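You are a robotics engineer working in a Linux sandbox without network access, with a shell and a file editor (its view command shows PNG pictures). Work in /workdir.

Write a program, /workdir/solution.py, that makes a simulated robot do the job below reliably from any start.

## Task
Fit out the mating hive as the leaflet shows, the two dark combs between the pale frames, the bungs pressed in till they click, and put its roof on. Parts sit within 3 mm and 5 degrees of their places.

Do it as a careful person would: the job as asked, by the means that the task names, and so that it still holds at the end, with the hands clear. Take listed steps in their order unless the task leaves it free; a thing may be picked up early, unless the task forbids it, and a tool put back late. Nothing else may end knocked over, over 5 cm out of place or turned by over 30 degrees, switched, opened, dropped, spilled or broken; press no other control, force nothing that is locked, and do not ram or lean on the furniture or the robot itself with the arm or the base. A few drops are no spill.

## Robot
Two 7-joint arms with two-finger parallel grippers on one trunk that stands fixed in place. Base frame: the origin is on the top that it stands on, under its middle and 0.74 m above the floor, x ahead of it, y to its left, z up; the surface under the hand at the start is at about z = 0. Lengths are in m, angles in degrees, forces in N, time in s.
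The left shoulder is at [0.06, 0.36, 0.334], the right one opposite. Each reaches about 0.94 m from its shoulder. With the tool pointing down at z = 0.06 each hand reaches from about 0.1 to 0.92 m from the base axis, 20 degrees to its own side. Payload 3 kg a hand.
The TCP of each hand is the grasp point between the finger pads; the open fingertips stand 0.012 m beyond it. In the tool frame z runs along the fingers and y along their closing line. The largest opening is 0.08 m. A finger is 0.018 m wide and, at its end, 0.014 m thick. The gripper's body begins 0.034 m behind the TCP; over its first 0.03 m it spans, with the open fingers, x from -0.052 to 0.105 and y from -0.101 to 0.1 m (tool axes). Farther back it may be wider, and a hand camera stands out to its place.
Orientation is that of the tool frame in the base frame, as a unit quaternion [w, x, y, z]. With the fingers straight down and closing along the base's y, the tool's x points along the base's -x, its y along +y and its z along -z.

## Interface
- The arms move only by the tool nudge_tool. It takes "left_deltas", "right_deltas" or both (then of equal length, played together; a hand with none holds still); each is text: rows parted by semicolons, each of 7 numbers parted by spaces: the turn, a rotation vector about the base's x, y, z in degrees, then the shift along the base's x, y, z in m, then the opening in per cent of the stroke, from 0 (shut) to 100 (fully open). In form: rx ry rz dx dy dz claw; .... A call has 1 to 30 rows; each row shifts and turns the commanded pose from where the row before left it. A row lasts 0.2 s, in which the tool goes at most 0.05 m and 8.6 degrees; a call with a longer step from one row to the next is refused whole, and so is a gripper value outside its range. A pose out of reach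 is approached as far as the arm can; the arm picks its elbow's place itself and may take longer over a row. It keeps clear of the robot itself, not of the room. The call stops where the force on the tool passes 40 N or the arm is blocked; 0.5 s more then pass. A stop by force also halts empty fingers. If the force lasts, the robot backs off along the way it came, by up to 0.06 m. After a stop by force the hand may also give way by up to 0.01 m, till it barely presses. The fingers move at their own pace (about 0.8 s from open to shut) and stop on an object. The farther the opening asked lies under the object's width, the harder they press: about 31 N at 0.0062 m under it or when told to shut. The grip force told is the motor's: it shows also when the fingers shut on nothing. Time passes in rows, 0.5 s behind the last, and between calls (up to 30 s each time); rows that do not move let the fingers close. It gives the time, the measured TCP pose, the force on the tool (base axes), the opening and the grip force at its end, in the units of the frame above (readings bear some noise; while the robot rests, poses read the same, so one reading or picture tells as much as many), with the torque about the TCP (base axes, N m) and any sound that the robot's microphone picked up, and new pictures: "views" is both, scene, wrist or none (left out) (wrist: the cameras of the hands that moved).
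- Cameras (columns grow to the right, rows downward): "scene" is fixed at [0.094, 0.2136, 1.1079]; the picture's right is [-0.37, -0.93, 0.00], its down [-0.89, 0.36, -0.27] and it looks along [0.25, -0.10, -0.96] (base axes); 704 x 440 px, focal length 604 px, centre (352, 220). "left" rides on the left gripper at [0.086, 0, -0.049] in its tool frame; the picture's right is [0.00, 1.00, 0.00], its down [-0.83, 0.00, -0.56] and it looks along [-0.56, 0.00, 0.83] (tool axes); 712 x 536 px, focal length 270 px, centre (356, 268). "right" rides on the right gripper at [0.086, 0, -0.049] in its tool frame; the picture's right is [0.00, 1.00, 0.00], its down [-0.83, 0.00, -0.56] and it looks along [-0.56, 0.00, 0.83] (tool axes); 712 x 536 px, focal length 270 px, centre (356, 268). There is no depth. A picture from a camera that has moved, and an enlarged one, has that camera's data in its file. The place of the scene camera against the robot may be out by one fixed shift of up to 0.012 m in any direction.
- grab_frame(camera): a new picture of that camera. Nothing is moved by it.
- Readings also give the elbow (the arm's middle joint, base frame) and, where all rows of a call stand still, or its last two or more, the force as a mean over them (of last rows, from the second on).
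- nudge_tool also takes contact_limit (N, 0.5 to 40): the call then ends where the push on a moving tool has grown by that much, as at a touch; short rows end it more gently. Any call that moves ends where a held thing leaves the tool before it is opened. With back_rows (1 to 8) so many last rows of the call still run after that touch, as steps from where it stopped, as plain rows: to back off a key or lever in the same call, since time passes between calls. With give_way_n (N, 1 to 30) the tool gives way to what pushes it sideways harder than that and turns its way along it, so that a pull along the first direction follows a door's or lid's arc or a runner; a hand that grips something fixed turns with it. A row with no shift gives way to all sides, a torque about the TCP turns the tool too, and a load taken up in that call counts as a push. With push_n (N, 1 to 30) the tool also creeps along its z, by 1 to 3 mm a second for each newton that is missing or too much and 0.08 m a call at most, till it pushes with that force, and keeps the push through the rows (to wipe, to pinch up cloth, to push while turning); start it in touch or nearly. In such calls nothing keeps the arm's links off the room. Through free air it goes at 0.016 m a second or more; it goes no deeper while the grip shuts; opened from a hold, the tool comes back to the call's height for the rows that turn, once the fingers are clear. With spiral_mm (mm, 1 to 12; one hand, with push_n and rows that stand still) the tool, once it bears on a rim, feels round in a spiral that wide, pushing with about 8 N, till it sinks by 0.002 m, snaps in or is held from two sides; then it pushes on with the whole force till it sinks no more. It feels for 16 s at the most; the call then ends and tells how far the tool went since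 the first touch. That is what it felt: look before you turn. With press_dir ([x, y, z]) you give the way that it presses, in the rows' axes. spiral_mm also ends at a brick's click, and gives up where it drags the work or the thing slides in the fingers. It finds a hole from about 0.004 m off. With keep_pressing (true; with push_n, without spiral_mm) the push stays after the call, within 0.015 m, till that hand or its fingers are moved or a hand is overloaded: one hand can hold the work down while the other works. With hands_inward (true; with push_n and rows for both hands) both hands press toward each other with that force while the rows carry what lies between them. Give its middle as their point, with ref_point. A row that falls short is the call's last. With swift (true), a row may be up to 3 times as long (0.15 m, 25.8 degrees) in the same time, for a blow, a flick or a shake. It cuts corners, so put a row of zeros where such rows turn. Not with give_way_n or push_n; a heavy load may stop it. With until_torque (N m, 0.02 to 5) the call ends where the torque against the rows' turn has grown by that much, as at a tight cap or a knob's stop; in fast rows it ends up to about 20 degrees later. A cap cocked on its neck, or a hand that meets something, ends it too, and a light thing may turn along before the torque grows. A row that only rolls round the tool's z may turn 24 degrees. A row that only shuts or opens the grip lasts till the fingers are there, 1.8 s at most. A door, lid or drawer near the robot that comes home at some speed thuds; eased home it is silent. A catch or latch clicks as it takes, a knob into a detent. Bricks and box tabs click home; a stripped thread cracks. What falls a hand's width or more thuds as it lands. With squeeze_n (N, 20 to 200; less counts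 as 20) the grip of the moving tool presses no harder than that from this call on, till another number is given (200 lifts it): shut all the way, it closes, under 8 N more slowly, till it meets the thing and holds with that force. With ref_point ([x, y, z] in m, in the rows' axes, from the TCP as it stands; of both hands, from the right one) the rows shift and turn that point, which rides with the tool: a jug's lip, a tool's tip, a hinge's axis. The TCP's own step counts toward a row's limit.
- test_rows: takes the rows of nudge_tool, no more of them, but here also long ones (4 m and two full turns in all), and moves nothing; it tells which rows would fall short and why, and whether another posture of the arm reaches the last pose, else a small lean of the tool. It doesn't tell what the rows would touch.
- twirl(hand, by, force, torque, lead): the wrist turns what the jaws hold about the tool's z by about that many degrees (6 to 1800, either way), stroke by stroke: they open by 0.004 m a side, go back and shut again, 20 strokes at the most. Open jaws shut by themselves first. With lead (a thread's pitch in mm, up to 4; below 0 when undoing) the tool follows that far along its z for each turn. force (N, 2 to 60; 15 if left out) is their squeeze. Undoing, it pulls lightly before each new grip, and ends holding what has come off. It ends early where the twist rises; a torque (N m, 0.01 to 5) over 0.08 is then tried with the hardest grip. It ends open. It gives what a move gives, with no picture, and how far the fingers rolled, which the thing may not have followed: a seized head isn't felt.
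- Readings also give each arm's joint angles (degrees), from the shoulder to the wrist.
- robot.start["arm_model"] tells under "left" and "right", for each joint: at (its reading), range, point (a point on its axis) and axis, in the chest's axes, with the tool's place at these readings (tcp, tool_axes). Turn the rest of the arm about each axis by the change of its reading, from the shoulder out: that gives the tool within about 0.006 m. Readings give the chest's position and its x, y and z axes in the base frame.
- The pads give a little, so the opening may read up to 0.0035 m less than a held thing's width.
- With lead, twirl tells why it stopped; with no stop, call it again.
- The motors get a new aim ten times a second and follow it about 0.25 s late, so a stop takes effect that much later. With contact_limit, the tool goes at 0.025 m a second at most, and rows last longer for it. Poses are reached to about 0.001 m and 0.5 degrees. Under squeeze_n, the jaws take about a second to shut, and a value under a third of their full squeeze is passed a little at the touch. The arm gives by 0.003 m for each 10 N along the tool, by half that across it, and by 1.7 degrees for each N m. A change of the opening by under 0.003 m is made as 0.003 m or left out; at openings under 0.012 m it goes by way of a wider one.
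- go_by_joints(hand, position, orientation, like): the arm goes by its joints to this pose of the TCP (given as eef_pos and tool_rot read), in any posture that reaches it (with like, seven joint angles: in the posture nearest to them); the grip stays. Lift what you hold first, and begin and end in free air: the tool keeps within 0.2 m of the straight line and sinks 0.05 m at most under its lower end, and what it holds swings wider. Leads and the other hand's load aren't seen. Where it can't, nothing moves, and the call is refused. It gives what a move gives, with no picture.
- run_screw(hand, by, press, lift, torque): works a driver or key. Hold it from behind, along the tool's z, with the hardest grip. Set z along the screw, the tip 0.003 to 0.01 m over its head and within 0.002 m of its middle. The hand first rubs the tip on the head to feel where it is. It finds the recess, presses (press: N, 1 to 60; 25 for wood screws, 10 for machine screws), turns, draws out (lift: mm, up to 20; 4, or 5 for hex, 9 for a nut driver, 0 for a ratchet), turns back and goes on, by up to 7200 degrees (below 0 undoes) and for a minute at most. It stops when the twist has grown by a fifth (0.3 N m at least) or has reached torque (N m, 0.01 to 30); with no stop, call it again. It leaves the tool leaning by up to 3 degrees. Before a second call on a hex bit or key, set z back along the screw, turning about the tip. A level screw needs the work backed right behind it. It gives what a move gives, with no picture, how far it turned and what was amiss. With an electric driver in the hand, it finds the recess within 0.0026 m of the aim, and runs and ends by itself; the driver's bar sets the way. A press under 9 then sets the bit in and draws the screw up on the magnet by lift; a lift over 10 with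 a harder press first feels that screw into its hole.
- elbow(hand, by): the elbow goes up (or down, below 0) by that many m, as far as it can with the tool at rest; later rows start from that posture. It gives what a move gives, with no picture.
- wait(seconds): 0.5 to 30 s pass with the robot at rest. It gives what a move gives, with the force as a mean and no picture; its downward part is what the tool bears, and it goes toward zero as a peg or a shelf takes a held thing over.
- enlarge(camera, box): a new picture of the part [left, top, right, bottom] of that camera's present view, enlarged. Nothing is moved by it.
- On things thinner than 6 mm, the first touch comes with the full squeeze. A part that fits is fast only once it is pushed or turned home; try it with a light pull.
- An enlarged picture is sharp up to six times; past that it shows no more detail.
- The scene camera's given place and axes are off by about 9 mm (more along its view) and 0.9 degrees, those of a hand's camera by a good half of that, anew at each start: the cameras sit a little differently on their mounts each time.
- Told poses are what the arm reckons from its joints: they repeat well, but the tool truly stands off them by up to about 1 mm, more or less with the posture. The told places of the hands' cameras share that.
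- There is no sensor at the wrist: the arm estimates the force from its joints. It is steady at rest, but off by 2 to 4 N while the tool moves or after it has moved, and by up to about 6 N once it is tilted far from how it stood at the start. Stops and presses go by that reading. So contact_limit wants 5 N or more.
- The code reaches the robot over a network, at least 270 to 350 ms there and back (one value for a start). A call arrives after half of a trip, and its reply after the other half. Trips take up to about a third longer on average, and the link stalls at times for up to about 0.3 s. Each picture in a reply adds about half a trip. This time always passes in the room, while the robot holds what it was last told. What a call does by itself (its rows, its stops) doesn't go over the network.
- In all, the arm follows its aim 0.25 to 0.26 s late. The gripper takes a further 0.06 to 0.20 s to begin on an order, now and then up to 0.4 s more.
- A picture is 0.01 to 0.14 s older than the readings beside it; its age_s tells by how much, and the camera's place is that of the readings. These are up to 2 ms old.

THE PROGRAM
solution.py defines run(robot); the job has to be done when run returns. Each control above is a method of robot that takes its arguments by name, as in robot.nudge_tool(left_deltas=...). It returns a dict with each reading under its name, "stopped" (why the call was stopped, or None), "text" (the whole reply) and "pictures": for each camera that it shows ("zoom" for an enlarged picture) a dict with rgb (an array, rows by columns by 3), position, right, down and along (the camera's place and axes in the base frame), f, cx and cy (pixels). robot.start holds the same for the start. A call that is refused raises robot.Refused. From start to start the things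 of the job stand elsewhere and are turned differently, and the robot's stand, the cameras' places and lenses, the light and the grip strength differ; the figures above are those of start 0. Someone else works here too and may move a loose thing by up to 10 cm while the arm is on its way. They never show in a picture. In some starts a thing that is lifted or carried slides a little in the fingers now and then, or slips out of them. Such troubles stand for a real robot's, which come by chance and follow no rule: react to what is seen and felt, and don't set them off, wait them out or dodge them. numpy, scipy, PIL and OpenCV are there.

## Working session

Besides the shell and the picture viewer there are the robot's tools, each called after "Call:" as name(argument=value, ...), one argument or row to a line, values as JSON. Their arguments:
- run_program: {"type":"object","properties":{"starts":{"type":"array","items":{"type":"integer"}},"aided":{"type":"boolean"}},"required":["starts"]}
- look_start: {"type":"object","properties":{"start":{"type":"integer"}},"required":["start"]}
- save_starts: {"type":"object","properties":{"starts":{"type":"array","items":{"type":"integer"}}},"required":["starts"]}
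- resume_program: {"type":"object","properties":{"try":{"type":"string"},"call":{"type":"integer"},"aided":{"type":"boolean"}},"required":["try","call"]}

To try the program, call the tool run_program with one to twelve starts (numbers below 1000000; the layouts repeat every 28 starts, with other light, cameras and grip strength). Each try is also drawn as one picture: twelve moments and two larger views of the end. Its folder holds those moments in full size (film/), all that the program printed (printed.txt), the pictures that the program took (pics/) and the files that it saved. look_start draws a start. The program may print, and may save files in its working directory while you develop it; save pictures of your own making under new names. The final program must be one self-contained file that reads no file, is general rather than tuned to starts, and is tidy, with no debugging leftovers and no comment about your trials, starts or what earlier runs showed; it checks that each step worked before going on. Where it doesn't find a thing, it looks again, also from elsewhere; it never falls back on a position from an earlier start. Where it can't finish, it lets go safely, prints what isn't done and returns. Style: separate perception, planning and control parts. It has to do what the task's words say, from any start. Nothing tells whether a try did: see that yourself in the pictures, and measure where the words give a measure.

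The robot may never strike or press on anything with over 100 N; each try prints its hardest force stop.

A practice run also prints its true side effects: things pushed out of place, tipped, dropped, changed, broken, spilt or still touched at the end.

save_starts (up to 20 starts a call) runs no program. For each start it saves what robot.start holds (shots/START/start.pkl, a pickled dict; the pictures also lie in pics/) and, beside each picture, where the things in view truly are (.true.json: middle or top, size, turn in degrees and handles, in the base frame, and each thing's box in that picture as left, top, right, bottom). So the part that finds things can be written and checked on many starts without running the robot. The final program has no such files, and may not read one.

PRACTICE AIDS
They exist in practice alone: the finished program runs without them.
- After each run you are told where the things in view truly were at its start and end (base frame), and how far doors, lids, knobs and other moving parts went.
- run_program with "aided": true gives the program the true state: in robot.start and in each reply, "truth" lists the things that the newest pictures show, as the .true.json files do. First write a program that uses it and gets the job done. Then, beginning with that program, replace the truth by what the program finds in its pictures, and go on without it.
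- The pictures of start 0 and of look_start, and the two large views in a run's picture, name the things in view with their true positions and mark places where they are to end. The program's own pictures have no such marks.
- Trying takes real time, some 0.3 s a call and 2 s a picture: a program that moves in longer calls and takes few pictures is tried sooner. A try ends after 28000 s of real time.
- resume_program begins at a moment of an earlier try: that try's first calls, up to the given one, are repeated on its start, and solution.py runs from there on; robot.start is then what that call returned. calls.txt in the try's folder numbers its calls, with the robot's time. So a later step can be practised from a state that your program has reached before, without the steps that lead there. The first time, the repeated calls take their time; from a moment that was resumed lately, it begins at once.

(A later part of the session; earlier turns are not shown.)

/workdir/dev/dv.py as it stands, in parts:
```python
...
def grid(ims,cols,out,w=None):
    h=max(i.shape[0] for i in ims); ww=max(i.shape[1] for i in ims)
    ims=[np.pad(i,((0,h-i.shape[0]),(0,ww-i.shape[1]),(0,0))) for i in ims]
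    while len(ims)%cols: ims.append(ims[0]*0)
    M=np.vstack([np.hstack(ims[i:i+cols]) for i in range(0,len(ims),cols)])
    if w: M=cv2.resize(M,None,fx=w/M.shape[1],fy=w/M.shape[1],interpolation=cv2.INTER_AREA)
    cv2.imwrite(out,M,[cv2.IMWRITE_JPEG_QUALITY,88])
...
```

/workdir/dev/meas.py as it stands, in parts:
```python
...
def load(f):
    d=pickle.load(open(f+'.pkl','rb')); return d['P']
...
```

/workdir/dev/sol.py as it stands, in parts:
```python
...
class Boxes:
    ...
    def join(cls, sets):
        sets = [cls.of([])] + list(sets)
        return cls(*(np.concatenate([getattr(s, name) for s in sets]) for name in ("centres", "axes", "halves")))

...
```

```bash
cd /workdir; cat src/e_arm.py src/f_planner.py
```

```text
# =====================================================================================
# Planning
# =====================================================================================

def about(axis, angles):
    """Rotation matrices about y or z for an array of angles in rad."""
    cos, sin, matrices = np.cos(angles), np.sin(angles), np.zeros(np.shape(angles) + (3, 3))
    i, j, k = (2, 0, 1) if axis == "y" else (0, 1, 2)
    matrices[..., i, i], matrices[..., j, j], matrices[..., k, k] = cos, cos, 1
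    matrices[..., j, i], matrices[..., i, j] = sin, -sin
    return matrices


class Arm:
    """The kinematics of one arm. Joint angles are given as the robot reads them."""

    UPPER = np.array([0.0825, 0, 0.316])
    FORE = np.array([-0.0825, 0, 0.384])
    WRIST = np.array([-0.088, 0, 0.207])
    RADII = np.array([0.085, 0.065, 0.06, 0.062, 0.062, 0.062, 0.06, 0.06, 0.062, 0.062, 0.058, 0.058, 0.055,
                      0.06, 0.052, 0.052])
    TRUNK = slice(0, 8)
    LIMB = slice(6, None)
    STRAIN_LIMIT = 7.0
    ROLLS = np.radians(np.arange(-207.0, 118.0, 2.0))

    def __init__(self, model, chest):
        self.shoulder = np.array(model["point"][0]) + chest
        self.limits = np.array(model["range"])
        mirror = np.sign(model["axis"][0][2])
        self.signs = np.array([mirror, 1, mirror, 1, mirror, 1, mirror])

    def links(self, joints):
        """The orientations of the seven links, for one posture or many."""
        angles = np.radians(np.asarray(joints) * self.signs)
        return list(itertools.accumulate((about(axis, angles[..., i]) for i, axis in enumerate("zyzyzyz")), np.matmul))

    def tool(self, joints):
        links = self.links(joints)
        pose = np.tile(np.eye(4), np.shape(joints)[:-1] + (1, 1))
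        pose[..., :3, 3] = self.shoulder + links[2] @ self.UPPER + links[3] @ self.FORE + links[5] @ self.WRIST
        pose[..., :3, :3] = links[6]
        return pose

    def spheres(self, joints):
        """Centres of the spheres (of RADII) that cover the arm from its foot to its wrist."""
        links = self.links(joints)
        elbow = self.shoulder + links[2] @ self.UPPER
        wrist, shoulder = elbow + links[3] @ self.FORE, self.shoulder + 0 * elbow
        side = self.signs[0] * links[4][..., 1]
        return np.stack([shoulder - [0, 0, 0.3], shoulder - [0, 0, 0.2], shoulder - [0, 0, 0.11],
                         shoulder + 0.07 * links[1][..., 1], shoulder - 0.07 * links[1][..., 1],
                         shoulder + 0.1 * links[1][..., 2], shoulder + 0.19 * links[1][..., 2],
                         shoulder + 0.27 * links[1][..., 2], elbow + 0.055 * links[3][..., 1],
                         elbow - 0.055 * links[3][..., 1], wrist - 0.28 * links[3][..., 2],
                         wrist - 0.19 * links[3][..., 2], wrist - 0.1 * links[3][..., 2] + 0.06 * side, wrist,
                         wrist + 0.07 * side, wrist + links[5] @ [-0.088, 0, -0.03]], axis=-2)

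    def follow(self, joints, poses):
        """The postures that track poses with the least joint motion, as the arm does, from several first postures."""
        path = []
        for pose in poses:
            for _ in range(2):
                links = self.links(joints)
                upper, fore, wrist = links[2] @ self.UPPER, links[3] @ self.FORE, links[5] @ self.WRIST
                levers = np.stack([upper + fore + wrist] * 3 + [fore + wrist, wrist, wrist, 0 * wrist], axis=1)
                axes = np.stack([link[..., 1 if i % 2 else 2] for i, link in enumerate(links)], axis=1)
                jacobian = np.concatenate([np.cross(axes, levers), axes], axis=2) * self.signs[:, None]
                twist = Rotation.from_matrix(pose[:3, :3] @ links[6].transpose(0, 2, 1)).as_rotvec()
                error = np.hstack([pose[:3, 3] - self.shoulder - levers[:, 0], twist])[..., None]
                damped = jacobian.transpose(0, 2, 1) @ jacobian + 1e-5 * np.eye(6)
                joints = joints + np.degrees(jacobian @ np.linalg.solve(damped, error))[..., 0]
            path.append(joints)
        return np.stack(path, axis=1)

    def postures(self, tool):
        """All postures within the joints' ranges that put the tool at a pose."""
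        roll = np.tile(self.ROLLS * self.signs[6], 2)
        hand = tool[:3, :3] @ about("z", -roll)
        back = (self.shoulder - tool[:3, 3]) @ hand + self.WRIST
        upper, fore = np.linalg.norm(self.UPPER), np.linalg.norm(self.FORE)
        straight = np.arctan2(self.UPPER[0], self.UPPER[2]) - np.arctan2(self.FORE[0], self.FORE[2])
        with np.errstate(invalid="ignore", divide="ignore"):
            bend = straight + np.arccos(((back ** 2).sum(1) - upper ** 2 - fore ** 2) / (2 * upper * fore))
            seen = -(about("y", -bend) @ self.UPPER + self.FORE)
            twist = np.arcsin(-back[:, 1] / seen[:, 0])
        twist[len(self.ROLLS):] = np.pi - twist[len(self.ROLLS):]
        nod = np.arctan2(seen[:, 0] * np.cos(twist), seen[:, 2]) - np.arctan2(back[:, 0], back[:, 2])
        top = hand @ about("y", -nod) @ about("z", -twist) @ about("y", -bend)
        lean = np.arccos(np.clip(top[:, 2, 2], -1, 1))
        solutions = [np.stack([np.arctan2(s * top[:, 1, 2], s * top[:, 0, 2]), s * lean,
                               np.arctan2(s * top[:, 2, 1], -s * top[:, 2, 0]), bend, twist, nod, roll], axis=1)
                     for s in (1, -1)]
        joints = np.degrees(np.vstack(solutions)) * self.signs
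        middle = self.limits.mean(1)
        joints = middle + wrap(joints - middle)
        return joints[((joints > self.limits[:, 0]) & (joints < self.limits[:, 1])).all(1)]

    def strain(self, joints):
        """How awkward postures are: near a joint's end, the elbow swung or low, the wrist flipped."""
        room = np.minimum(joints - self.limits[:, 0], self.limits[:, 1] - joints)
        room[..., 3] = np.minimum(2.5 * room[..., 3], 1.5 * (joints[..., 3] - 35))
        links = self.links(joints)
        elbow_height = (links[2] @ self.UPPER)[..., 2]
        return (12 * np.exp(-np.maximum(room, -50) / 8).sum(-1) + 2 * links[3][..., 2, 1] ** 2
                + (joints[..., 2] / 100) ** 2 + (joints[..., 4] / 100) ** 2
                + 30 * np.maximum(0.15 - elbow_height, 0) + np.maximum(20 - joints[..., 5], 0) / 10)

    def easy_postures(self, tool, count=8):
        """The easiest postures for a pose that differ well from each other."""
        joints = self.postures(tool)
        strain = self.strain(joints)
        chosen = []
        for index in np.argsort(strain)[:(strain < self.STRAIN_LIMIT).sum()]:
            if len(chosen) < count and all(np.abs(joints[index] - other).max() > 15 for other in chosen):
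                chosen.append(joints[index])
        return np.array(chosen).reshape(-1, 7)


@dataclass
class Grasp:
    hold: Hold
    tool: np.ndarray  # the tool's pose in the thing's frame
    cost: float

    @property
    def opening(self):
        return (self.hold.width + self.hold.spare) * MM


@dataclass
class Stroke:
    """A straight way of the tool between free air and a thing."""
    path: np.ndarray  # the postures from the contact to the entry
    rest: np.ndarray  # the other arm's posture meanwhile
    entry: np.ndarray
    contact: np.ndarray
    cost: float


@dataclass
class Meeting:
    """The other hand takes a thing over."""
    grasp: Grasp
    arrive: Stroke
    leave: Stroke


@dataclass
class Slide:
    """One hand presses on a thing and moves it over the table."""
    hand: object
    stroke: Stroke
    motion: np.ndarray
    cost: float


@dataclass
class Transfer:
    """One hand takes a thing and sets it down at a target."""
    hand: object
    grasp: Grasp
    pick: Stroke
    place: Stroke = None
    target: np.ndarray = None
    cost: float = 0.0
    meeting: Meeting = None


def tool_down(position, yaw, tilt=0.0):
    """The fingers down; a tilt above 0 lifts the camera's side."""
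    return shift(*position) @ turn("z", yaw) @ turn("y", 180 + tilt)


def tool_for_view(mount, target, yaw, pitch, distance):
    """The tool pose that aims its camera at a point, pitched from straight down toward the yaw."""
    tool = tool_down((0, 0, 0), yaw, np.degrees(np.arccos(mount[2, 2])) - pitch)
    return shift(*(target - apply(tool @ mount, [0, 0, distance]))) @ tool


def grasps(holds, pose, tilts=(0, 15, -15, 30, -30, 38, 45)):
    """The ways to pinch a thing from above, where its closing line lies about level."""
    for hold, flip, tilt in itertools.product(holds, (0, 180), tilts):
        closing = pose[:3, :3] @ turn("z", hold.axis)[:3, 0]
        if abs(closing[2]) < 0.3:
            point = apply(pose, np.array(hold.point) * MM)
            reach = (12 * np.cos(np.radians(tilt)) + 9 * np.sin(np.radians(abs(tilt)))) * MM
            point[2] = max(point[2] - hold.depth * MM, 2.5 * MM) + reach
            tool = tool_down(point, heading(closing) - 90 + flip, tilt)
            yield Grasp(hold, inverse(pose) @ tool, hold.cost + (tilt / 22) ** 2 + (tilt < 0) * 0.3)


def sphere_gap(boxes, centres, radii):
    distances = boxes.distance(centres.reshape(-1, 3)).reshape(centres.shape[:-1])
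    return (distances - radii).min()


class Planner:
    """Finds postures, ways and grasps that keep clear of the things and of the robot itself."""

    CARRY_HEIGHT = 0.27

    def __init__(self, scene, hands):
        self.scene, self.hands = scene, hands

    def other(self, hand):
        return next(other for other in self.hands if other is not hand)

    # ----- clearance

    def arm_clearance(self, hand, postures, body, obstacles, rest):
        """The least gap of an arm to the things, and of it and its hand to the robot."""
        other = self.other(hand)
        mine, theirs = hand.arm.spheres(postures), other.arm.spheres(rest)
        my_hand, their_hand = body.along(hand.arm.tool(postures)), other.body.at(other.arm.tool(rest))
        radii, limb, trunk = Arm.RADII, Arm.LIMB, Arm.TRUNK
        between = np.linalg.norm(mine[:, :, None] - theirs, axis=3) - radii[:, None] - radii
        own = min(sphere_gap(body, apply(inverse(tool), centres[trunk]), radii[trunk])
                  for tool, centres in zip(hand.arm.tool(postures), mine))
        return min(sphere_gap(Boxes.join([obstacles, their_hand]), mine[:, limb], radii[limb]), between.min(), own,
                   sphere_gap(my_hand, theirs, radii), my_hand.clearance(their_hand))

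    def stroke(self, hand, way, opening, obstacles, rests=None):
        """The easiest postures for a way of the tool, given from the contact back to the entry, or None."""
        contact, entry = way[-2:]
        poses = way[:1] + [pose for a, b in zip(way, way[1:]) for pose in line(a, b, step=0.025)]
        fingers = finger_boxes(opening).along(poses).clearance(obstacles)
        palm = PALM.along(poses).clearance(obstacles)
        first = hand.arm.easy_postures(way[0]) if fingers > 0 and palm > 2 * MM else []
        if not len(first):
            return None
        paths = hand.arm.follow(first, poses)
        strains = hand.arm.strain(paths).max(1)
        tightness = 3 * np.exp(-palm / 0.005) + np.exp(-fingers / 0.002)
        rests = rests or (self.rest(self.other(hand)), self.rest(self.other(hand), contact))
        best = None
        for index in np.argsort(strains)[:(strains < Arm.STRAIN_LIMIT).sum()]:
            for effort, rest in enumerate(rests):
                cost = strains[index] + tightness + effort
                if best is None or cost + 0.4 < best.cost:
                    room = self.arm_clearance(hand, paths[index], hand_boxes(opening), obstacles, rest)
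                    cost += 4 * np.exp(-room / 0.012)
                    if room > 5 * MM and (best is None or cost < best.cost):
                        best = Stroke(paths[index], rest, entry, contact, cost)
        return best

    # ----- ways through free air

    def rest(self, hand, work=None):
        """A posture in which an idle arm is out of the way; with work, its shoulder turns its slim side there."""
        side, shoulder = np.sign(hand.arm.shoulder[1]), hand.arm.shoulder
        hive_y = 0.0 if self.scene.hive.pose is None else self.scene.hive.pose[1, 3]
        outward = max(side * (hive_y - shoulder[1]) + 0.45, 0.0)
        if work is None:
            offset = [0.32, side * outward, 0.08]
            return hand.arm.easy_postures(tool_down(shoulder + offset, heading(offset)))[0]
        offset = [0.15, side * max(outward, 0.15), 0.25]
        joints = hand.arm.postures(tool_down(shoulder + offset, heading(offset)))
        facing = hand.arm.signs[0] * joints[:, 0] - 0.7 * heading(work[:3, 3] - shoulder)
        return joints[(hand.arm.strain(joints) + np.abs(facing) / 3).argmin()]

    def posture(self, hand, tools):
        """The easiest clear posture for any of several tool poses, and that pose."""
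        obstacles, rest = self.scene.obstacles([hand.load]), self.other(hand).joints
        options = [(hand.arm.strain(joints) + np.abs(joints - hand.joints).max() / 150, joints, tool)
                   for tool in tools if hand.body.at(tool).clearance(obstacles) >= 0.025
                   for joints in hand.arm.easy_postures(tool, 3)]
        for _, joints, tool in sorted(options, key=lambda option: option[0]):
            if self.arm_clearance(hand, joints[None], hand.body, obstacles, rest) > 0.025:
                return joints, tool
        raise Trouble(f"the {hand.name} arm has no clear posture there")

    def viewpoint(self, hand, target, yaws, pitches, distances):
        """The easiest posture and tool pose among some ways of looking at a point."""
        return self.posture(hand, [tool_for_view(hand.mount, np.array(target), *way)
                                   for way in itertools.product(yaws, pitches, distances)])

    def leg_clearance(self, hand, start, end, obstacles):
        """The least gap on the straight way in joint space."""
        postures = np.linspace(start, end, 3 + int(np.abs(end - start).max() / 4))
        tools = hand.arm.tool(postures)
        places = tools[:, :3, 3]
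        if (np.linalg.norm(places - np.linspace(places[0], places[-1], len(places)), axis=1).max() > 0.16
                or places[:, 2].min() < min(places[0, 2], places[-1, 2]) - 0.035):
            return -1.0
        room = hand.body.along(tools).clearance(obstacles)
        if room < 0:
            return room
        return min(room, self.arm_clearance(hand, postures, hand.body, obstacles, self.other(hand).joints))

    def route(self, hand, goal):
        """Postures by which an arm gets to a goal."""
        obstacles = self.scene.obstacles([hand.load])
        nodes = [np.array(hand.joints), goal]
        needed = [min(0.025, 0.8 * self.leg_clearance(hand, node, node, obstacles) - 0.5 * MM) for node in nodes]
        offsets = [(0, 0, 0.08), (0, 0, 0.18), (0.1, 0, 0.1), (-0.1, 0, 0.1), (0, 0.15, 0.02), (0, -0.15, 0.02),
                   (0, 0.15, 0.12), (0, -0.15, 0.12), (0.05, 0.1, 0.05), (0.05, -0.1, 0.05)]
        for node, offset in itertools.product(nodes[:2], offsets):
            tool = hand.arm.tool(node)
            via = hand.arm.follow(node[None], line(tool, shift(*offset) @ tool, step=0.05))[0, -1]
            if hand.arm.strain(via) < Arm.STRAIN_LIMIT:
                nodes.append(via)
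        nodes += [self.rest(hand), (nodes[0] + goal) / 2]
        needed += [0.025] * (len(nodes) - 2)
        queue, settled = [(0.0, [0])], set()
        while queue:
            _, path = heapq.heappop(queue)
            here, before = path[-1], path[max(len(path) - 2, 0)]
            if here in settled or here and (self.leg_clearance(hand, nodes[before], nodes[here], obstacles)
                                            < min(needed[before], needed[here])):
                continue
            if here == 1:
                return [nodes[index] for index in path[1:]]
            settled.add(here)
            for onward in set(range(len(nodes))) - settled:
                stops = np.array([nodes[index] for index in path + [onward, 1]])
                heapq.heappush(queue, (np.abs(np.diff(stops, axis=0)).max(1).sum() + 30 * len(path), path + [onward]))
        raise Trouble(f"the {hand.name} arm has no clear way")

    # ----- taking and setting down

    def reach(self, hand, contact, least_rise, opening, obstacles):
        """A stroke down from the height for carrying or, where the robot is in its own way, from lower."""
        for penalty, rise in enumerate((max(self.CARRY_HEIGHT - contact[2, 3], least_rise), least_rise)):
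            stroke = self.stroke(hand, [contact, raised(contact, rise)], opening, obstacles)
            if stroke:
                stroke.cost += 2 * penalty
                return stroke
        return None

    def pick(self, hand, thing, grasp):
        contact = thing.pose @ grasp.tool
        if (finger_boxes((grasp.hold.width + 2) * MM).at(contact).clearance(thing.boxes) < 0
                or PALM.at(contact).clearance(thing.boxes) < 3 * MM):
            return None
        return self.reach(hand, contact, 0.12, grasp.opening, self.scene.obstacles([thing]))

    def place(self, hand, thing, grasp, targets):
        """The best stroke that sets a held thing down at one of the targets, and that target."""
        obstacles, options = self.scene.obstacles([thing]), []
        for target in targets:
            contact = raised(target @ grasp.tool, grasp.hold.drop * MM)
            rise = 0.07 if thing.shape is GATE else max((HIVE_RIM + 20) * MM - target[2, 3], 0.06)
            stroke = self.reach(hand, contact, rise, (grasp.hold.width + 1) * MM, obstacles)
            options += [(stroke, target)] if stroke else []
        return min(options, key=lambda option: option[0].cost, default=(None, None))

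    def picks(self, thing, hands, holds):
        """The ways to take a thing, the easiest first."""
        plans = []
        for hand, grasp in itertools.product(hands, grasps(holds, thing.pose)):
            stroke = self.pick(hand, thing, grasp)
            plans += [Transfer(hand, grasp, stroke, cost=grasp.cost + stroke.cost)] if stroke else []
        return sorted(plans, key=lambda plan: plan.cost)

    def complete(self, thing, picks, targets):
        """The best of some picks that can go on to one of the targets, or None."""
        best = None
        for plan in picks:
            if best and plan.cost + 0.3 > best.cost:
                break
            place, target = self.place(plan.hand, thing, plan.grasp, targets)
            if place and (best is None or plan.cost + place.cost < best.cost):
                best = replace(plan, place=place, target=target, cost=plan.cost + place.cost)
        return best

    def to_seat(self, part):
        """The easiest way to bring a part from where it is to its seat, or None."""
        if part.shape is GATE:
            return self.by_hand_over(part)
        holds = [hold for hold in part.holds if hold.fits]
        return self.complete(part, self.picks(part, self.hands, holds), self.scene.seats(part))

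    # ----- the gate lies on its knob, so one hand lifts it by its edges and the other takes the knob

    def by_hand_over(self, gate):
        seat, best = self.scene.seats(gate)[0], None
        for taker in self.hands:
            ends = [(self.place(taker, gate, knob, [seat])[0], knob)
                    for knob in grasps([KNOB], seat, tilts=(0, -4, -8)) if knob.tool[0, 0] < 0]
            place, knob = min(((p, k) for p, k in ends if p), key=lambda end: end[0].cost, default=(None, None))
            picks = [plan for plan in self.picks(gate, [self.other(taker)], gate.holds) if place and
                     hand_boxes(plan.grasp.opening).at(plan.grasp.tool).clearance(
                         hand_boxes(knob.opening).at(knob.tool)) > 10 * MM]
            for plan in picks[:5]:
                cost = plan.cost + 0.5 * place.cost
                meeting = self.meeting(plan.hand, plan.grasp, knob) if best is None or cost < best.cost else None
                if meeting:
                    best = replace(plan, place=place, target=seat, cost=cost, meeting=meeting)
        return best

    def meeting(self, giver, edges, knob):
        """Where and how the two hands meet in free air."""
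        taker, obstacles, best = self.other(giver), self.scene.obstacles(), None
        side = np.sign(taker.arm.shoulder[1])
        middle = np.clip(self.scene.hive.pose[1, 3], -0.05, 0.05)
        for x, lean, swing in itertools.product((0.42, 0.5), (45, 30, 60), (0, -30, 30)):
            pose = shift(x, middle, 0.3) @ turn("z", swing - 90 * side) @ turn("y", -lean)
            give, take = pose @ edges.tool, pose @ knob.tool
            held = giver.arm.easy_postures(give, 1)
            arrive = len(held) and self.stroke(taker, [take, take @ shift(z=-0.08)], knob.opening, obstacles, [held[0]])
            leave = arrive and self.stroke(giver, [give, give @ shift(z=-0.08)], edges.opening, obstacles,
                                           [arrive.path[0]])
            if leave and (best is None or arrive.cost + leave.cost < best.arrive.cost + best.leave.cost):
                best = Meeting(knob, arrive, leave)
                if arrive.cost + leave.cost < 3:
                    break
        return best

    # ----- making room

    def cost_from(self, part, moved, pose):
        """What bringing a part to its seat would cost if a thing stood at another pose."""
        present, moved.pose = moved.pose, pose
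        try:
            plan = self.to_seat(part)
        finally:
            moved.pose = present
        return plan.cost if plan else np.inf

    def room_for_hand(self, thing, pose, obstacles):
        """The gap that an upright hand would have round a thing at a pose."""
        hands = (hand_boxes(grasp.opening).at(pose @ grasp.tool)
                 for grasp in grasps(thing.holds[:1], pose, tilts=(0, 15)))
        return max((boxes.clearance(obstacles) for boxes in hands), default=-1.0)

    def slide(self, thing, limit):
        """A way to slide a flat thing to where taking it costs less than the limit, or None."""
        obstacles, ends = self.scene.obstacles([thing], table=False), []
        needed = min(thing.boxes.clearance(obstacles) - 0.5 * MM, 4 * MM)
        for distance, way, angle in itertools.product((0.03, 0.05, 0.075, 0.1, 0.14), range(0, 360, 30), (0, -40, 40)):
            motion = (shift(*(thing.middle + distance * turn("z", way)[:3, 0])) @ turn("z", angle)
                      @ shift(*-thing.middle))
            end = motion @ thing.pose
            if thing.shape.boxes.along(line(thing.pose, end, 0.01)).clearance(obstacles) > needed:
                room = self.room_for_hand(thing, end, obstacles)
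                outward = min(np.linalg.norm((end[:3, 3] - hand.arm.shoulder)[:2]) for hand in self.hands)
                effort = 8 * distance + abs(angle) / 25 + 8 * np.exp(-room / 0.008) + 30 * max(0.3 - outward, 0)
                ends += [(effort, motion)] if room > 5 * MM else []
        for _, motion in sorted(ends, key=lambda end: end[0])[:12]:
            if self.cost_from(thing, thing, motion @ thing.pose) < limit:
                plan = self.press_and_slide(thing, motion)
                if plan:
                    return plan
        return None

    def press_and_slide(self, thing, motion):
        obstacles, best = self.scene.obstacles([thing]), None
        for (rank, pad), yaw, tilt in itertools.product(enumerate(thing.pads), range(0, 360, 30), (0, 25)):
            point = apply(thing.pose, np.array(pad) * MM)
            contact = raised(tool_down(point, yaw, tilt), (13.5 + tilt / 15) * MM)
            effort = 0.3 * min(rank, 1) + tilt / 20
            if hand_boxes(0).at(raised(contact, 3 * MM)).clearance(thing.boxes) < 0 or best and effort + 1 > best.cost:
                continue
            for hand in self.hands:
                way = [raised(motion @ contact, 0.12), motion @ contact, contact, raised(contact, 0.12)]
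                stroke = self.stroke(hand, way, 0.0, obstacles)
                if stroke and (best is None or stroke.cost + effort < best.cost):
                    best = Slide(hand, stroke, motion, stroke.cost + effort)
        return best

    def relay(self, moved, part, limit):
        """A way to set a thing down on a free spot so that fitting the part costs less than the limit, or None."""
        obstacles, hive = self.scene.obstacles([moved], table=False), self.scene.hive.pose
        tall = Boxes.join(thing.boxes for thing in self.scene.known([moved]) if thing.shape is not BUNG)
        front = apply(hive, [-0.1, 0, 0])
        spots = []
        for x, y, yaw in itertools.product(np.arange(0.2, 0.68, 0.04), np.arange(-0.56, 0.6, 0.04), (0, 90)):
            spot = shift(x, hive[1, 3] + y, 0) @ turn("z", yaw)
            boxes = moved.shape.boxes.at(spot)
            outward = min(np.linalg.norm((spot[:3, 3] - hand.arm.shoulder)[:2]) for hand in self.hands)
            if outward > 0.24 and np.linalg.norm(spot[:3, 3] - front) > 0.22 and boxes.clearance(obstacles) > 0.02:
                spots.append((3 * np.exp(-boxes.clearance(tall, 0.1) / 0.04) + 12 * max(0.34 - outward, 0)
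                              + np.linalg.norm(spot[:3, 3] - moved.middle), spot))
        picks = self.picks(moved, self.hands, moved.holds)
        for _, spot in sorted(spots, key=lambda spot: spot[0])[:20] if picks else ():
            plan = self.complete(moved, picks, [spot, spot @ turn("z", 180)])
            if plan and self.cost_from(moved, moved, spot) < limit and self.helps(part, moved, spot):
                return plan
        return None

    def helps(self, part, moved, spot):
        """Whether a part can be taken, or slid free, once another thing stands at a spot."""
        present, moved.pose = moved.pose, spot
        try:
            return bool(part is moved or self.to_seat(part) or self.slide(part, np.inf))
        finally:
            moved.pose = present
```

```bash
cd /workdir; cat runs/014_start14/log.txt; ls runs/014_start14 runs/014_start14/pics; cat dev/dv.py dev/plan.py dev/mk.sh dev/build.sh dev/mont.py dev/tab.py dev/sv.py
```

```text
#1 t=2.4 go_by l n=1  p=[382.5 331.  490.8] F=[ 0.3 -0.4 -0.6] w=80.1  
  legs 1 dq 2.5 err [-0.33  0.27 -0.17] [-0.11 -0.16  0.03] [  6.97 -18.5   -2.82 113.04   1.92 119.58   5.  ]
#2 t=4.8 go_by r n=1  p=[ 382.7 -329.6  490.8] F=[-0.3  0.4 -2.8] w=80.1  
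  legs 1 dq 0.2 err [-0.55  0.   -0.16] [-0.29 -0.1  -0.15] [  6.54 -18.38  -2.36 112.94   2.08 119.61   5.  ]
#3 t=4.8 grab_frame left
#4 t=4.8 grab_frame right
[{'name': 'foundation frame', 'centre': [0.478, 0.343, 0.058], 'size': [0.02, 0.15, 0.1], 'yaw': -91.0, 'tilt': 0, 'foot_top_z': [0.008, 0.108]}, {'name': 'comb frame', 'centre': [0.476, 0.263, 0.058], 'size': [0.02, 0.15, 0.1], 'yaw': -91.0, 'tilt': 0, 'foot_top_z': [0.008, 0.108]}, {'name': 'comb frame', 'centre': [0.475, 0.223, 0.058], 'size': [0.02, 0.15, 0.1], 'yaw': -91.0, 'tilt': 0, 'foot_top_z': [0.008, 0.108]}, {'name': 'foundation frame', 'centre': [0.477, 0.303, 0.058], 'size': [0.02, 0.15, 0.1], 'yaw': -91.0, 'tilt': 0, 'foot_top_z': [0.008, 0.108]}, {'name': 'queen excluder', 'centre': [0.475, 0.183, 0.064], 'size': [0.006, 0.15, 0.112], 'yaw': -91.0, 'tilt': 0, 'foot_top_z': [0.008, 0.12]}, {'name': 'entrance gate', 'centre': [0.158, 0.175, 0.004], 'size': [0.06, 0.024, 0.1], 'yaw': -45.0, 'tilt': 76, 'foot_top_z': [-0.02, 0.028]}, {'name': 'syrup feeder', 'centre': [0.45, 0.041, 0.053], 'size': [0.063, 0.133, 0.105], 'yaw': 100.0, 'tilt': 0, 'foot_top_z': [0.0, 0.105]}, {'name': 'crown board', 'centre': [0.239, -0.385, 0.013], 'size': [0.24, 0.15, 0.026], 'yaw': -92.0, 'tilt': 0, 'foot_top_z': [0.0, 0.026]}, {'name': 'hive roof', 'centre': [0.444, -0.343, 0.032], 'size': [0.272, 0.182, 0.064], 'yaw': -86.0, 'tilt': 0, 'foot_top_z': [0.0, 0.064]}, {'name': 'cork bung', 'centre': [0.345, 0.191, 0.012], 'size': [0.034, 0.034, 0.023], 'yaw': -116.0, 'tilt': 0, 'foot_top_z': [0.0, 0.023]}, {'name': 'cork bung', 'centre': [0.299, 0.34, 0.012], 'size': [0.034, 0.034, 0.023], 'yaw': 42.0, 'tilt': 0, 'foot_top_z': [0.0, 0.023]}]
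#5 t=7.8 go_by r n=1  p=[ 380.  -449.8  413.7] F=[-0.3  0.8  0.2] w=80.1  
  legs 1 dq 0.6 err [ 0.   0.2 -0.2] [ 0.03  0.23 -0.03] [-17.58 -41.66   1.46 144.34   1.    77.31  -1.  ]
runs/014_start14:
calls.txt
film
film.png
log.txt
pics
printed.txt
solution.py
v003.pkl
v004.pkl

runs/014_start14/pics:
000_left.json
000_left.png
000_right.json
000_right.png
000_scene.json
000_scene.png
003_left.json
003_left.png
005_right.json
005_right.png
import pickle,time,json,glob,os
from sol import *
np.set_printoptions(precision=4,suppress=True,linewidth=200)
def toolpose(r,h):
    q=r[h+'_tool_rot']; T=shift(*r[h+'_eef_pos']); T[:3,:3]=Rotation.from_quat([q[1],q[2],q[3],q[0]]).as_matrix(); return T
def oldview(f,h,cam):
    d=pickle.load(open(f+'.pkl','rb')); r=d['last']
    return View(d['P'],cam,hand_boxes(r[h+'_grip_width']).at(toolpose(r,h)))
def overlay(view,items,sc=1.5,screens=None):
    im=cv2.resize(view.image.clip(0,255).astype(np.uint8),None,fx=sc,fy=sc,interpolation=cv2.INTER_CUBIC)[...,::-1].copy()
    for shape,pose in items:
        t=trace(view,shape,pose,screens or Boxes.of([]),0.003)
        if t is None: continue
        o,s=t.peaks(np.zeros(len(t.pixels)),1.0)
        for p,oo,ss in zip(t.pixels,o,s):
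            u=((p+.5)*sc-.5)*16
            cv2.circle(im,(int(u[0]),int(u[1])),18,(0,255,0) if abs(oo)<1.3 and ss>.2 else (255,0,255),-1,cv2.LINE_AA,4)
    return im
def grid(ims,cols,out,w=None):
    h=max(i.shape[0] for i in ims); ww=max(i.shape[1] for i in ims)
    ims=[np.pad(i,((0,h-i.shape[0]),(0,ww-i.shape[1]),(0,0))) for i in ims]
    while len(ims)%cols: ims.append(ims[0]*0)
    M=np.vstack([np.hstack(ims[i:i+cols]) for i in range(0,len(ims),cols)])
    if w: M=cv2.resize(M,None,fx=w/M.shape[1],fy=w/M.shape[1],interpolation=cv2.INTER_AREA)
    cv2.imwrite(out,M,[cv2.IMWRITE_JPEG_QUALITY,88])
def show(T):
    return f"{(T[:3,3]*1000).round(1)} {Rotation.from_matrix(T[:3,:3]).as_euler('xyz',degrees=True).round(2)}"
import sys; sys.path.insert(0,'/workdir/dev')
from dv import *
START=pickle.load(open('/workdir/shots/0/start.pkl','rb'))
def truth_of(s):
    T={}
    for c in ['scene','left','right']:
        for t in json.load(open(f'/workdir/shots/{s%28}/pics/000_{c}.true.json'))['things']: T[(t['name'],tuple(t['centre']))]=t
    return list(T.values())
def true_pose(t):
    n,c,yaw=t['name'],np.array(t['centre']),t['yaw']
    if n=='mating hive': return shift(c[0],c[1],0)@turn('z',yaw+90)@shift(.0175,0,0)
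    if n=='entrance gate': return shift(*c)@turn('z',yaw+90)@turn('y',-t['tilt'])@shift(0.01,0,-.05)
    if n=='leaflet': return shift(c[0],c[1],0)@turn('z',yaw+90)@shift(-.0965,0,0)@turn('y',33)
    return shift(c[0],c[1],t['foot_top_z'][0])@turn('z',yaw+90)
NAMES={'mating hive':['hive'],'frame rack':['rack'],'leaflet':['leaflet'],'entrance gate':['gate'],'queen excluder':['excluder'],'syrup feeder':['feeder'],'comb frame':['first comb','second comb'],'foundation frame':['first pale frame','second pale frame'],'crown board':['crown board'],'cork bung':['first bung','second bung'],'hive roof':['roof']}
def true_scene(tr):
    sc=Scene(); by={t.name:t for t in sc.things}; used={}
    for t in sorted(tr,key=lambda t:t['centre'][1]):
        k=used.get(t['name'],0); used[t['name']]=k+1
        if k<len(NAMES[t['name']]): by[NAMES[t['name']][k]].pose=true_pose(t)
    return sc
class FakeHand:
    def __init__(s,name):
        s.name=name; s.arm=Arm(START['arm_model'][name],np.array(START['chest position'])); s.joints=np.array(START[name+'_joint angles']); s.width=.08; s.load=None; s.body=hand_boxes(.08); s.mount=inverse(toolpose(START,name))@camera_pose(START['pictures'][name])
def tilt_of(T): return np.degrees(np.arcsin(T[2,0]))
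def full_scene(s):
    tr=truth_of(s)
    if s==5: tr.append(dict(name='mating hive',centre=[.258,-0.1,.069],yaw=-90))
    if s==14: tr.append(dict(name='entrance gate',centre=[.158,.175,.004],yaw=-45,tilt=76))
    return true_scene(tr)
def desc(t): return f"{t.hand.name[0]} {t.cost:.1f} t{round(tilt_of(t.pick.contact))}"+(f" m{t.meeting.arrive.cost+t.meeting.leave.cost:.1f}" if t.meeting else '')
if __name__=='__main__':
  for s in map(int,sys.argv[1:]):
    sc=full_scene(s); hands=[FakeHand(h) for h in HANDS]; P=Planner(sc,hands); out=[]; t0=time.time()
    for p in sc.parts:
        if p.pose is not None:
          for k in range(3):
            t=P.to_seat(p); c=t.cost if t else np.inf; n=p.name.split()[-1][:4]
            if c<6.5: break
            lim=min(c-2,8); sl=P.slide(p,lim) if p.pads else None
            if sl: out.append(f"{n}({c:.1f}) slide {sl.hand.name[0]} {sl.cost:.1f} t{round(tilt_of(sl.stroke.contact))} {((sl.motion@p.pose-p.pose)[:2,3]*1e3).round()} {heading(sl.motion[:,0]):.0f}"); p.pose=sl.motion@p.pose; continue
            f=sc.parts[2]; r=P.relay(f,p,lim if p is f else 8) if p is f or (p.shape is GATE and not t) else None
            if r: out.append(f"{n}({c:.1f}) relay {desc(r)} {r.target[:2,3]}"); f.pose=r.target; continue
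            break
          if c>4 or k or p.shape is GATE: out.append(n+' '+(desc(t) if t else 'NONE'))
        p.pose=sc.seats(p)[0]
    print(s,f'{time.time()-t0:.0f}s',' | '.join(out),flush=True)
#!/bin/sh
# usage: mk.sh [probe.py]  -> solution.py with the development hook
cd /workdir; cat src/*.py > dev/sol.py; cat src/*.py dev/hook.py $1 > solution.py; python3 -m py_compile solution.py
#!/bin/sh
cd /workdir; cat src/*.py > dev/sol.py
import sys
from PIL import Image, ImageDraw
import os
out=sys.argv[1]; cols=int(sys.argv[2]); sc=float(sys.argv[3]); fs=sys.argv[4:]
ims=[Image.open(f).convert('RGB') for f in fs]
w=int(712*sc); h=int(536*sc)
M=Image.new('RGB',(w*cols,h*((len(ims)+cols-1)//cols)))
for i,im in enumerate(ims):
    k=min(w/im.width,h/im.height)
    im=im.resize((int(im.width*k),int(im.height*k)),Image.LANCZOS)
    ImageDraw.Draw(im).text((3,3),'/'.join(fs[i].split('/')[-2:]),fill=(255,255,0))
    M.paste(im,(w*(i%cols),h*(i//cols)))
M.save(out,quality=90)
import json,pickle,numpy as np
from PIL import Image
for s in range(28):
    T={}
    for c in ['scene','left','right']:
        for t in json.load(open(f'shots/{s}/pics/000_{c}.true.json'))['things']:
            T[(t['name'],tuple(t['centre']))]=t
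    d=pickle.load(open(f'shots/{s}/start.pkl','rb'))
    print('==',s,'cam',d['pictures']['scene']['position'],d['pictures']['scene']['f'],d['pictures']['scene']['rgb'].shape,'L',d['left_eef_pos'],'R',d['right_eef_pos'],d['chest position'], d['pictures']['left']['f'], d['pictures']['left']['rgb'].shape)
    print('  '+' | '.join(f"{k[0].split()[0][:5]+k[0].split()[-1][:2]} {t['centre'][0]:.3f} {t['centre'][1]:.3f} {t['yaw']:.0f}" for k,t in sorted(T.items())))
ims=[Image.open(f'shots/{s}/pics/000_scene.png').resize((528,330)) for s in range(28)]
for k in range(3):
    M=Image.new('RGB',(528*3,330*4))
    for i,im in enumerate(ims[k*12:k*12+12]): M.paste(im,(528*(i%3),330*(i//3)))
    M.save(f'dev/m{k}.jpg',quality=88)
from plan import *
for s in (1,0,14,5,26,9,3):
    full=full_scene(s); sc=Scene(); hands=[FakeHand(h) for h in HANDS]; P=Planner(sc,hands); S=pickle.load(open(f'../shots/{s}/start.pkl','rb')); out=[]; t0=time.time()
    for h in hands: h.joints=np.array(S[h.name+'_joint angles'])
    def travel(h,goal,tool=None):
        W=P.route(h,goal); h.joints=goal; T=h.arm.tool(goal); out.append(f"{h.name[0]}{len(W)} {h.arm.strain(goal):.1f} y{heading(-T[:,0]):.0f} z{T[2,3]:.2f}")
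    for h in hands:
        side=np.sign(h.arm.shoulder[1]); travel(h,*P.viewpoint(h,(0.34,0.33*side,0),(0,),(0,),(0.58,)))
    sc.hive.pose=full.hive.pose; sc.leaflet.pose=full.leaflet.pose
    for h in hands:
        o=P.other(h); travel(o,P.rest(o))
        c=apply(sc.hive.pose,[0,0,.08]); az=heading(c-h.arm.shoulder); side=np.sign(h.arm.shoulder[1])
        for sw,pit in ((-70*side,(15,25,5)),(0,(30,40,20)),(70*side,(20,10,30))):
            try: travel(h,*P.viewpoint(h,c,[az+sw+d for d in (0,-20,20)],pit,(0.34,0.42,0.5)))
            except Trouble as e: out.append('XX')
        travel(h,*P.viewpoint(h,apply(sc.hive.pose,[.22,.15*side,0]),range(0,360,45),(0,),(0.45,)))
    print(s,f'{time.time()-t0:.1f}s','|'.join(out))
```

```bash
cd /workdir; python3 dev/mont.py dev/a.jpg 2 1.0 runs/014_start14/pics/003_left.png runs/014_start14/pics/005_right.png runs/014_start16/pics/003_left.png runs/014_start16/pics/005_right.png runs/014_start9/pics/003_left.png runs/014_start9/pics/005_right.png; for s in 5 9 1 16 0 22 11 27 24; do grep -o "'name': '[a-z ]*'" runs/014_start$s/log.txt | tr '\n' ' ' | sed "s/'name'://g"; echo; done
```

```text
 'foundation frame'  'comb frame'  'comb frame'  'foundation frame'  'queen excluder'  'entrance gate'  'syrup feeder'  'crown board'  'hive roof'  'cork bung'  'cork bung' 
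 'foundation frame'  'comb frame'  'comb frame'  'foundation frame'  'queen excluder'  'entrance gate'  'syrup feeder'  'crown board'  'hive roof'  'cork bung'  'cork bung' 
 'foundation frame'  'comb frame'  'comb frame'  'foundation frame'  'queen excluder'  'entrance gate'  'syrup feeder'  'crown board'  'hive roof'  'cork bung'  'cork bung' 
 'foundation frame'  'comb frame'  'comb frame'  'foundation frame'  'queen excluder'  'entrance gate'  'syrup feeder'  'crown board'  'hive roof'  'cork bung'  'cork bung' 
 'foundation frame'  'comb frame'  'comb frame'  'foundation frame'  'queen excluder'  'entrance gate'  'syrup feeder'  'crown board'  'hive roof'  'cork bung'  'cork bung' 
 'foundation frame'  'comb frame'  'comb frame'  'foundation frame'  'queen excluder'  'entrance gate'  'syrup feeder'  'crown board'  'hive roof'  'cork bung'  'cork bung' 
 'foundation frame'  'comb frame'  'comb frame'  'foundation frame'  'queen excluder'  'entrance gate'  'syrup feeder'  'crown board'  'hive roof'  'cork bung'  'cork bung' 
 'foundation frame'  'comb frame'  'comb frame'  'foundation frame'  'queen excluder'  'entrance gate'  'syrup feeder'  'crown board'  'hive roof'  'cork bung'  'cork bung' 
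 'foundation frame'  'comb frame'  'comb frame'  'foundation frame'  'queen excluder'  'entrance gate'  'syrup feeder'  'crown board'  'hive roof'  'cork bung'  'cork bung' Traceback (most recent call last):
  File "/workdir/dev/mont.py", line 5, in <module>
    ims=[Image.open(f).convert('RGB') for f in fs]
         ~~~~~~~~~~^^^
    fp = builtins.open(filename, "rb")
FileNotFoundError: [Errno 2] No such file or directory: 'runs/014_start16/pics/005_right.png'
```

View /workdir/dev/a.jpg

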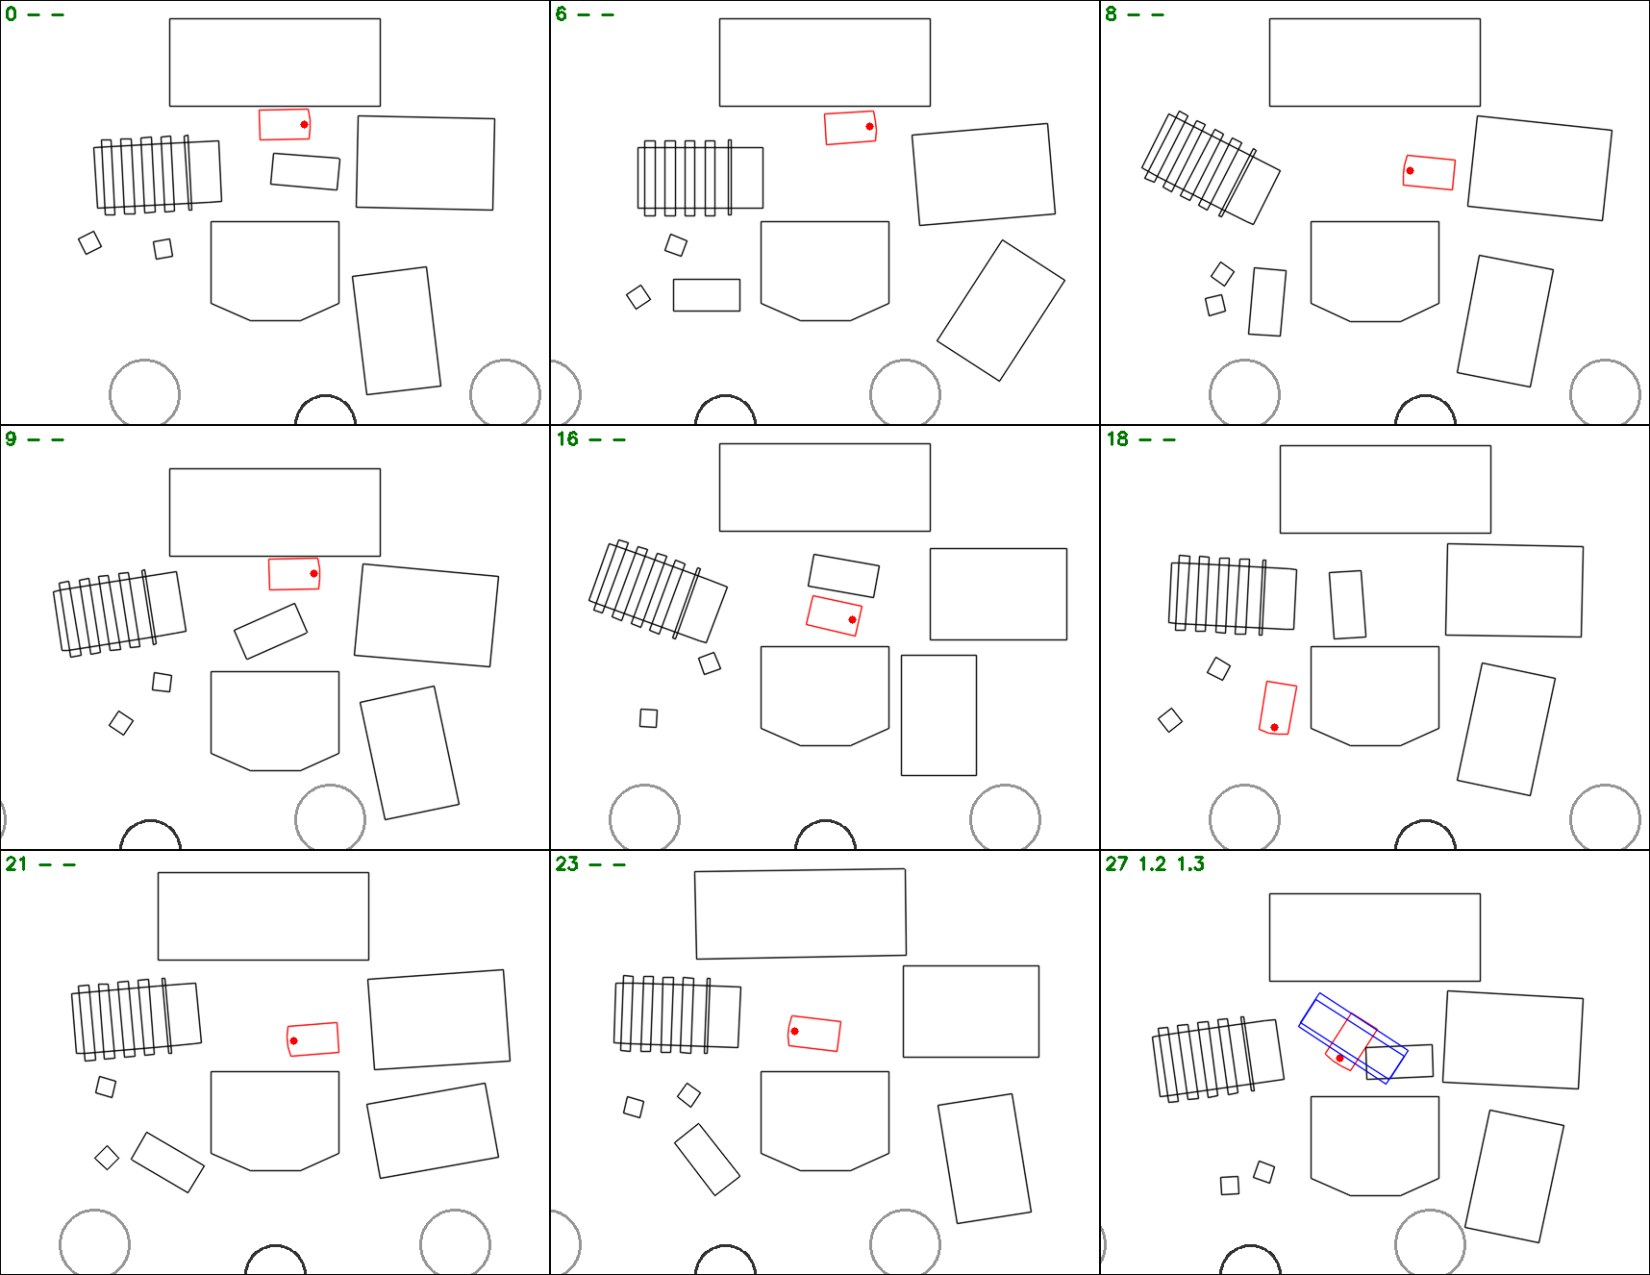

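```bash
cd /workdir; cat > dev/pm.py <<'E'
import sys,pickle,cv2,numpy as np
from dv import grid
out,cols,w=sys.argv[1],int(sys.argv[2]),int(sys.argv[3])
ims=[]
for f in sys.argv[4:]:
    im=pickle.load(open(f,'rb'))['P']['rgb'][...,::-1].copy()
    cv2.putText(im,'/'.join(f.split('/')[-2:]),(3,14),0,0.45,(0,255,255),1); ims.append(im)
grid(ims,cols,out,w)
E
python3 dev/pm.py dev/a.jpg 2 1424 runs/014_start{14,16,9}/v00{3,4}.pkl
```

```text
(no output)
```

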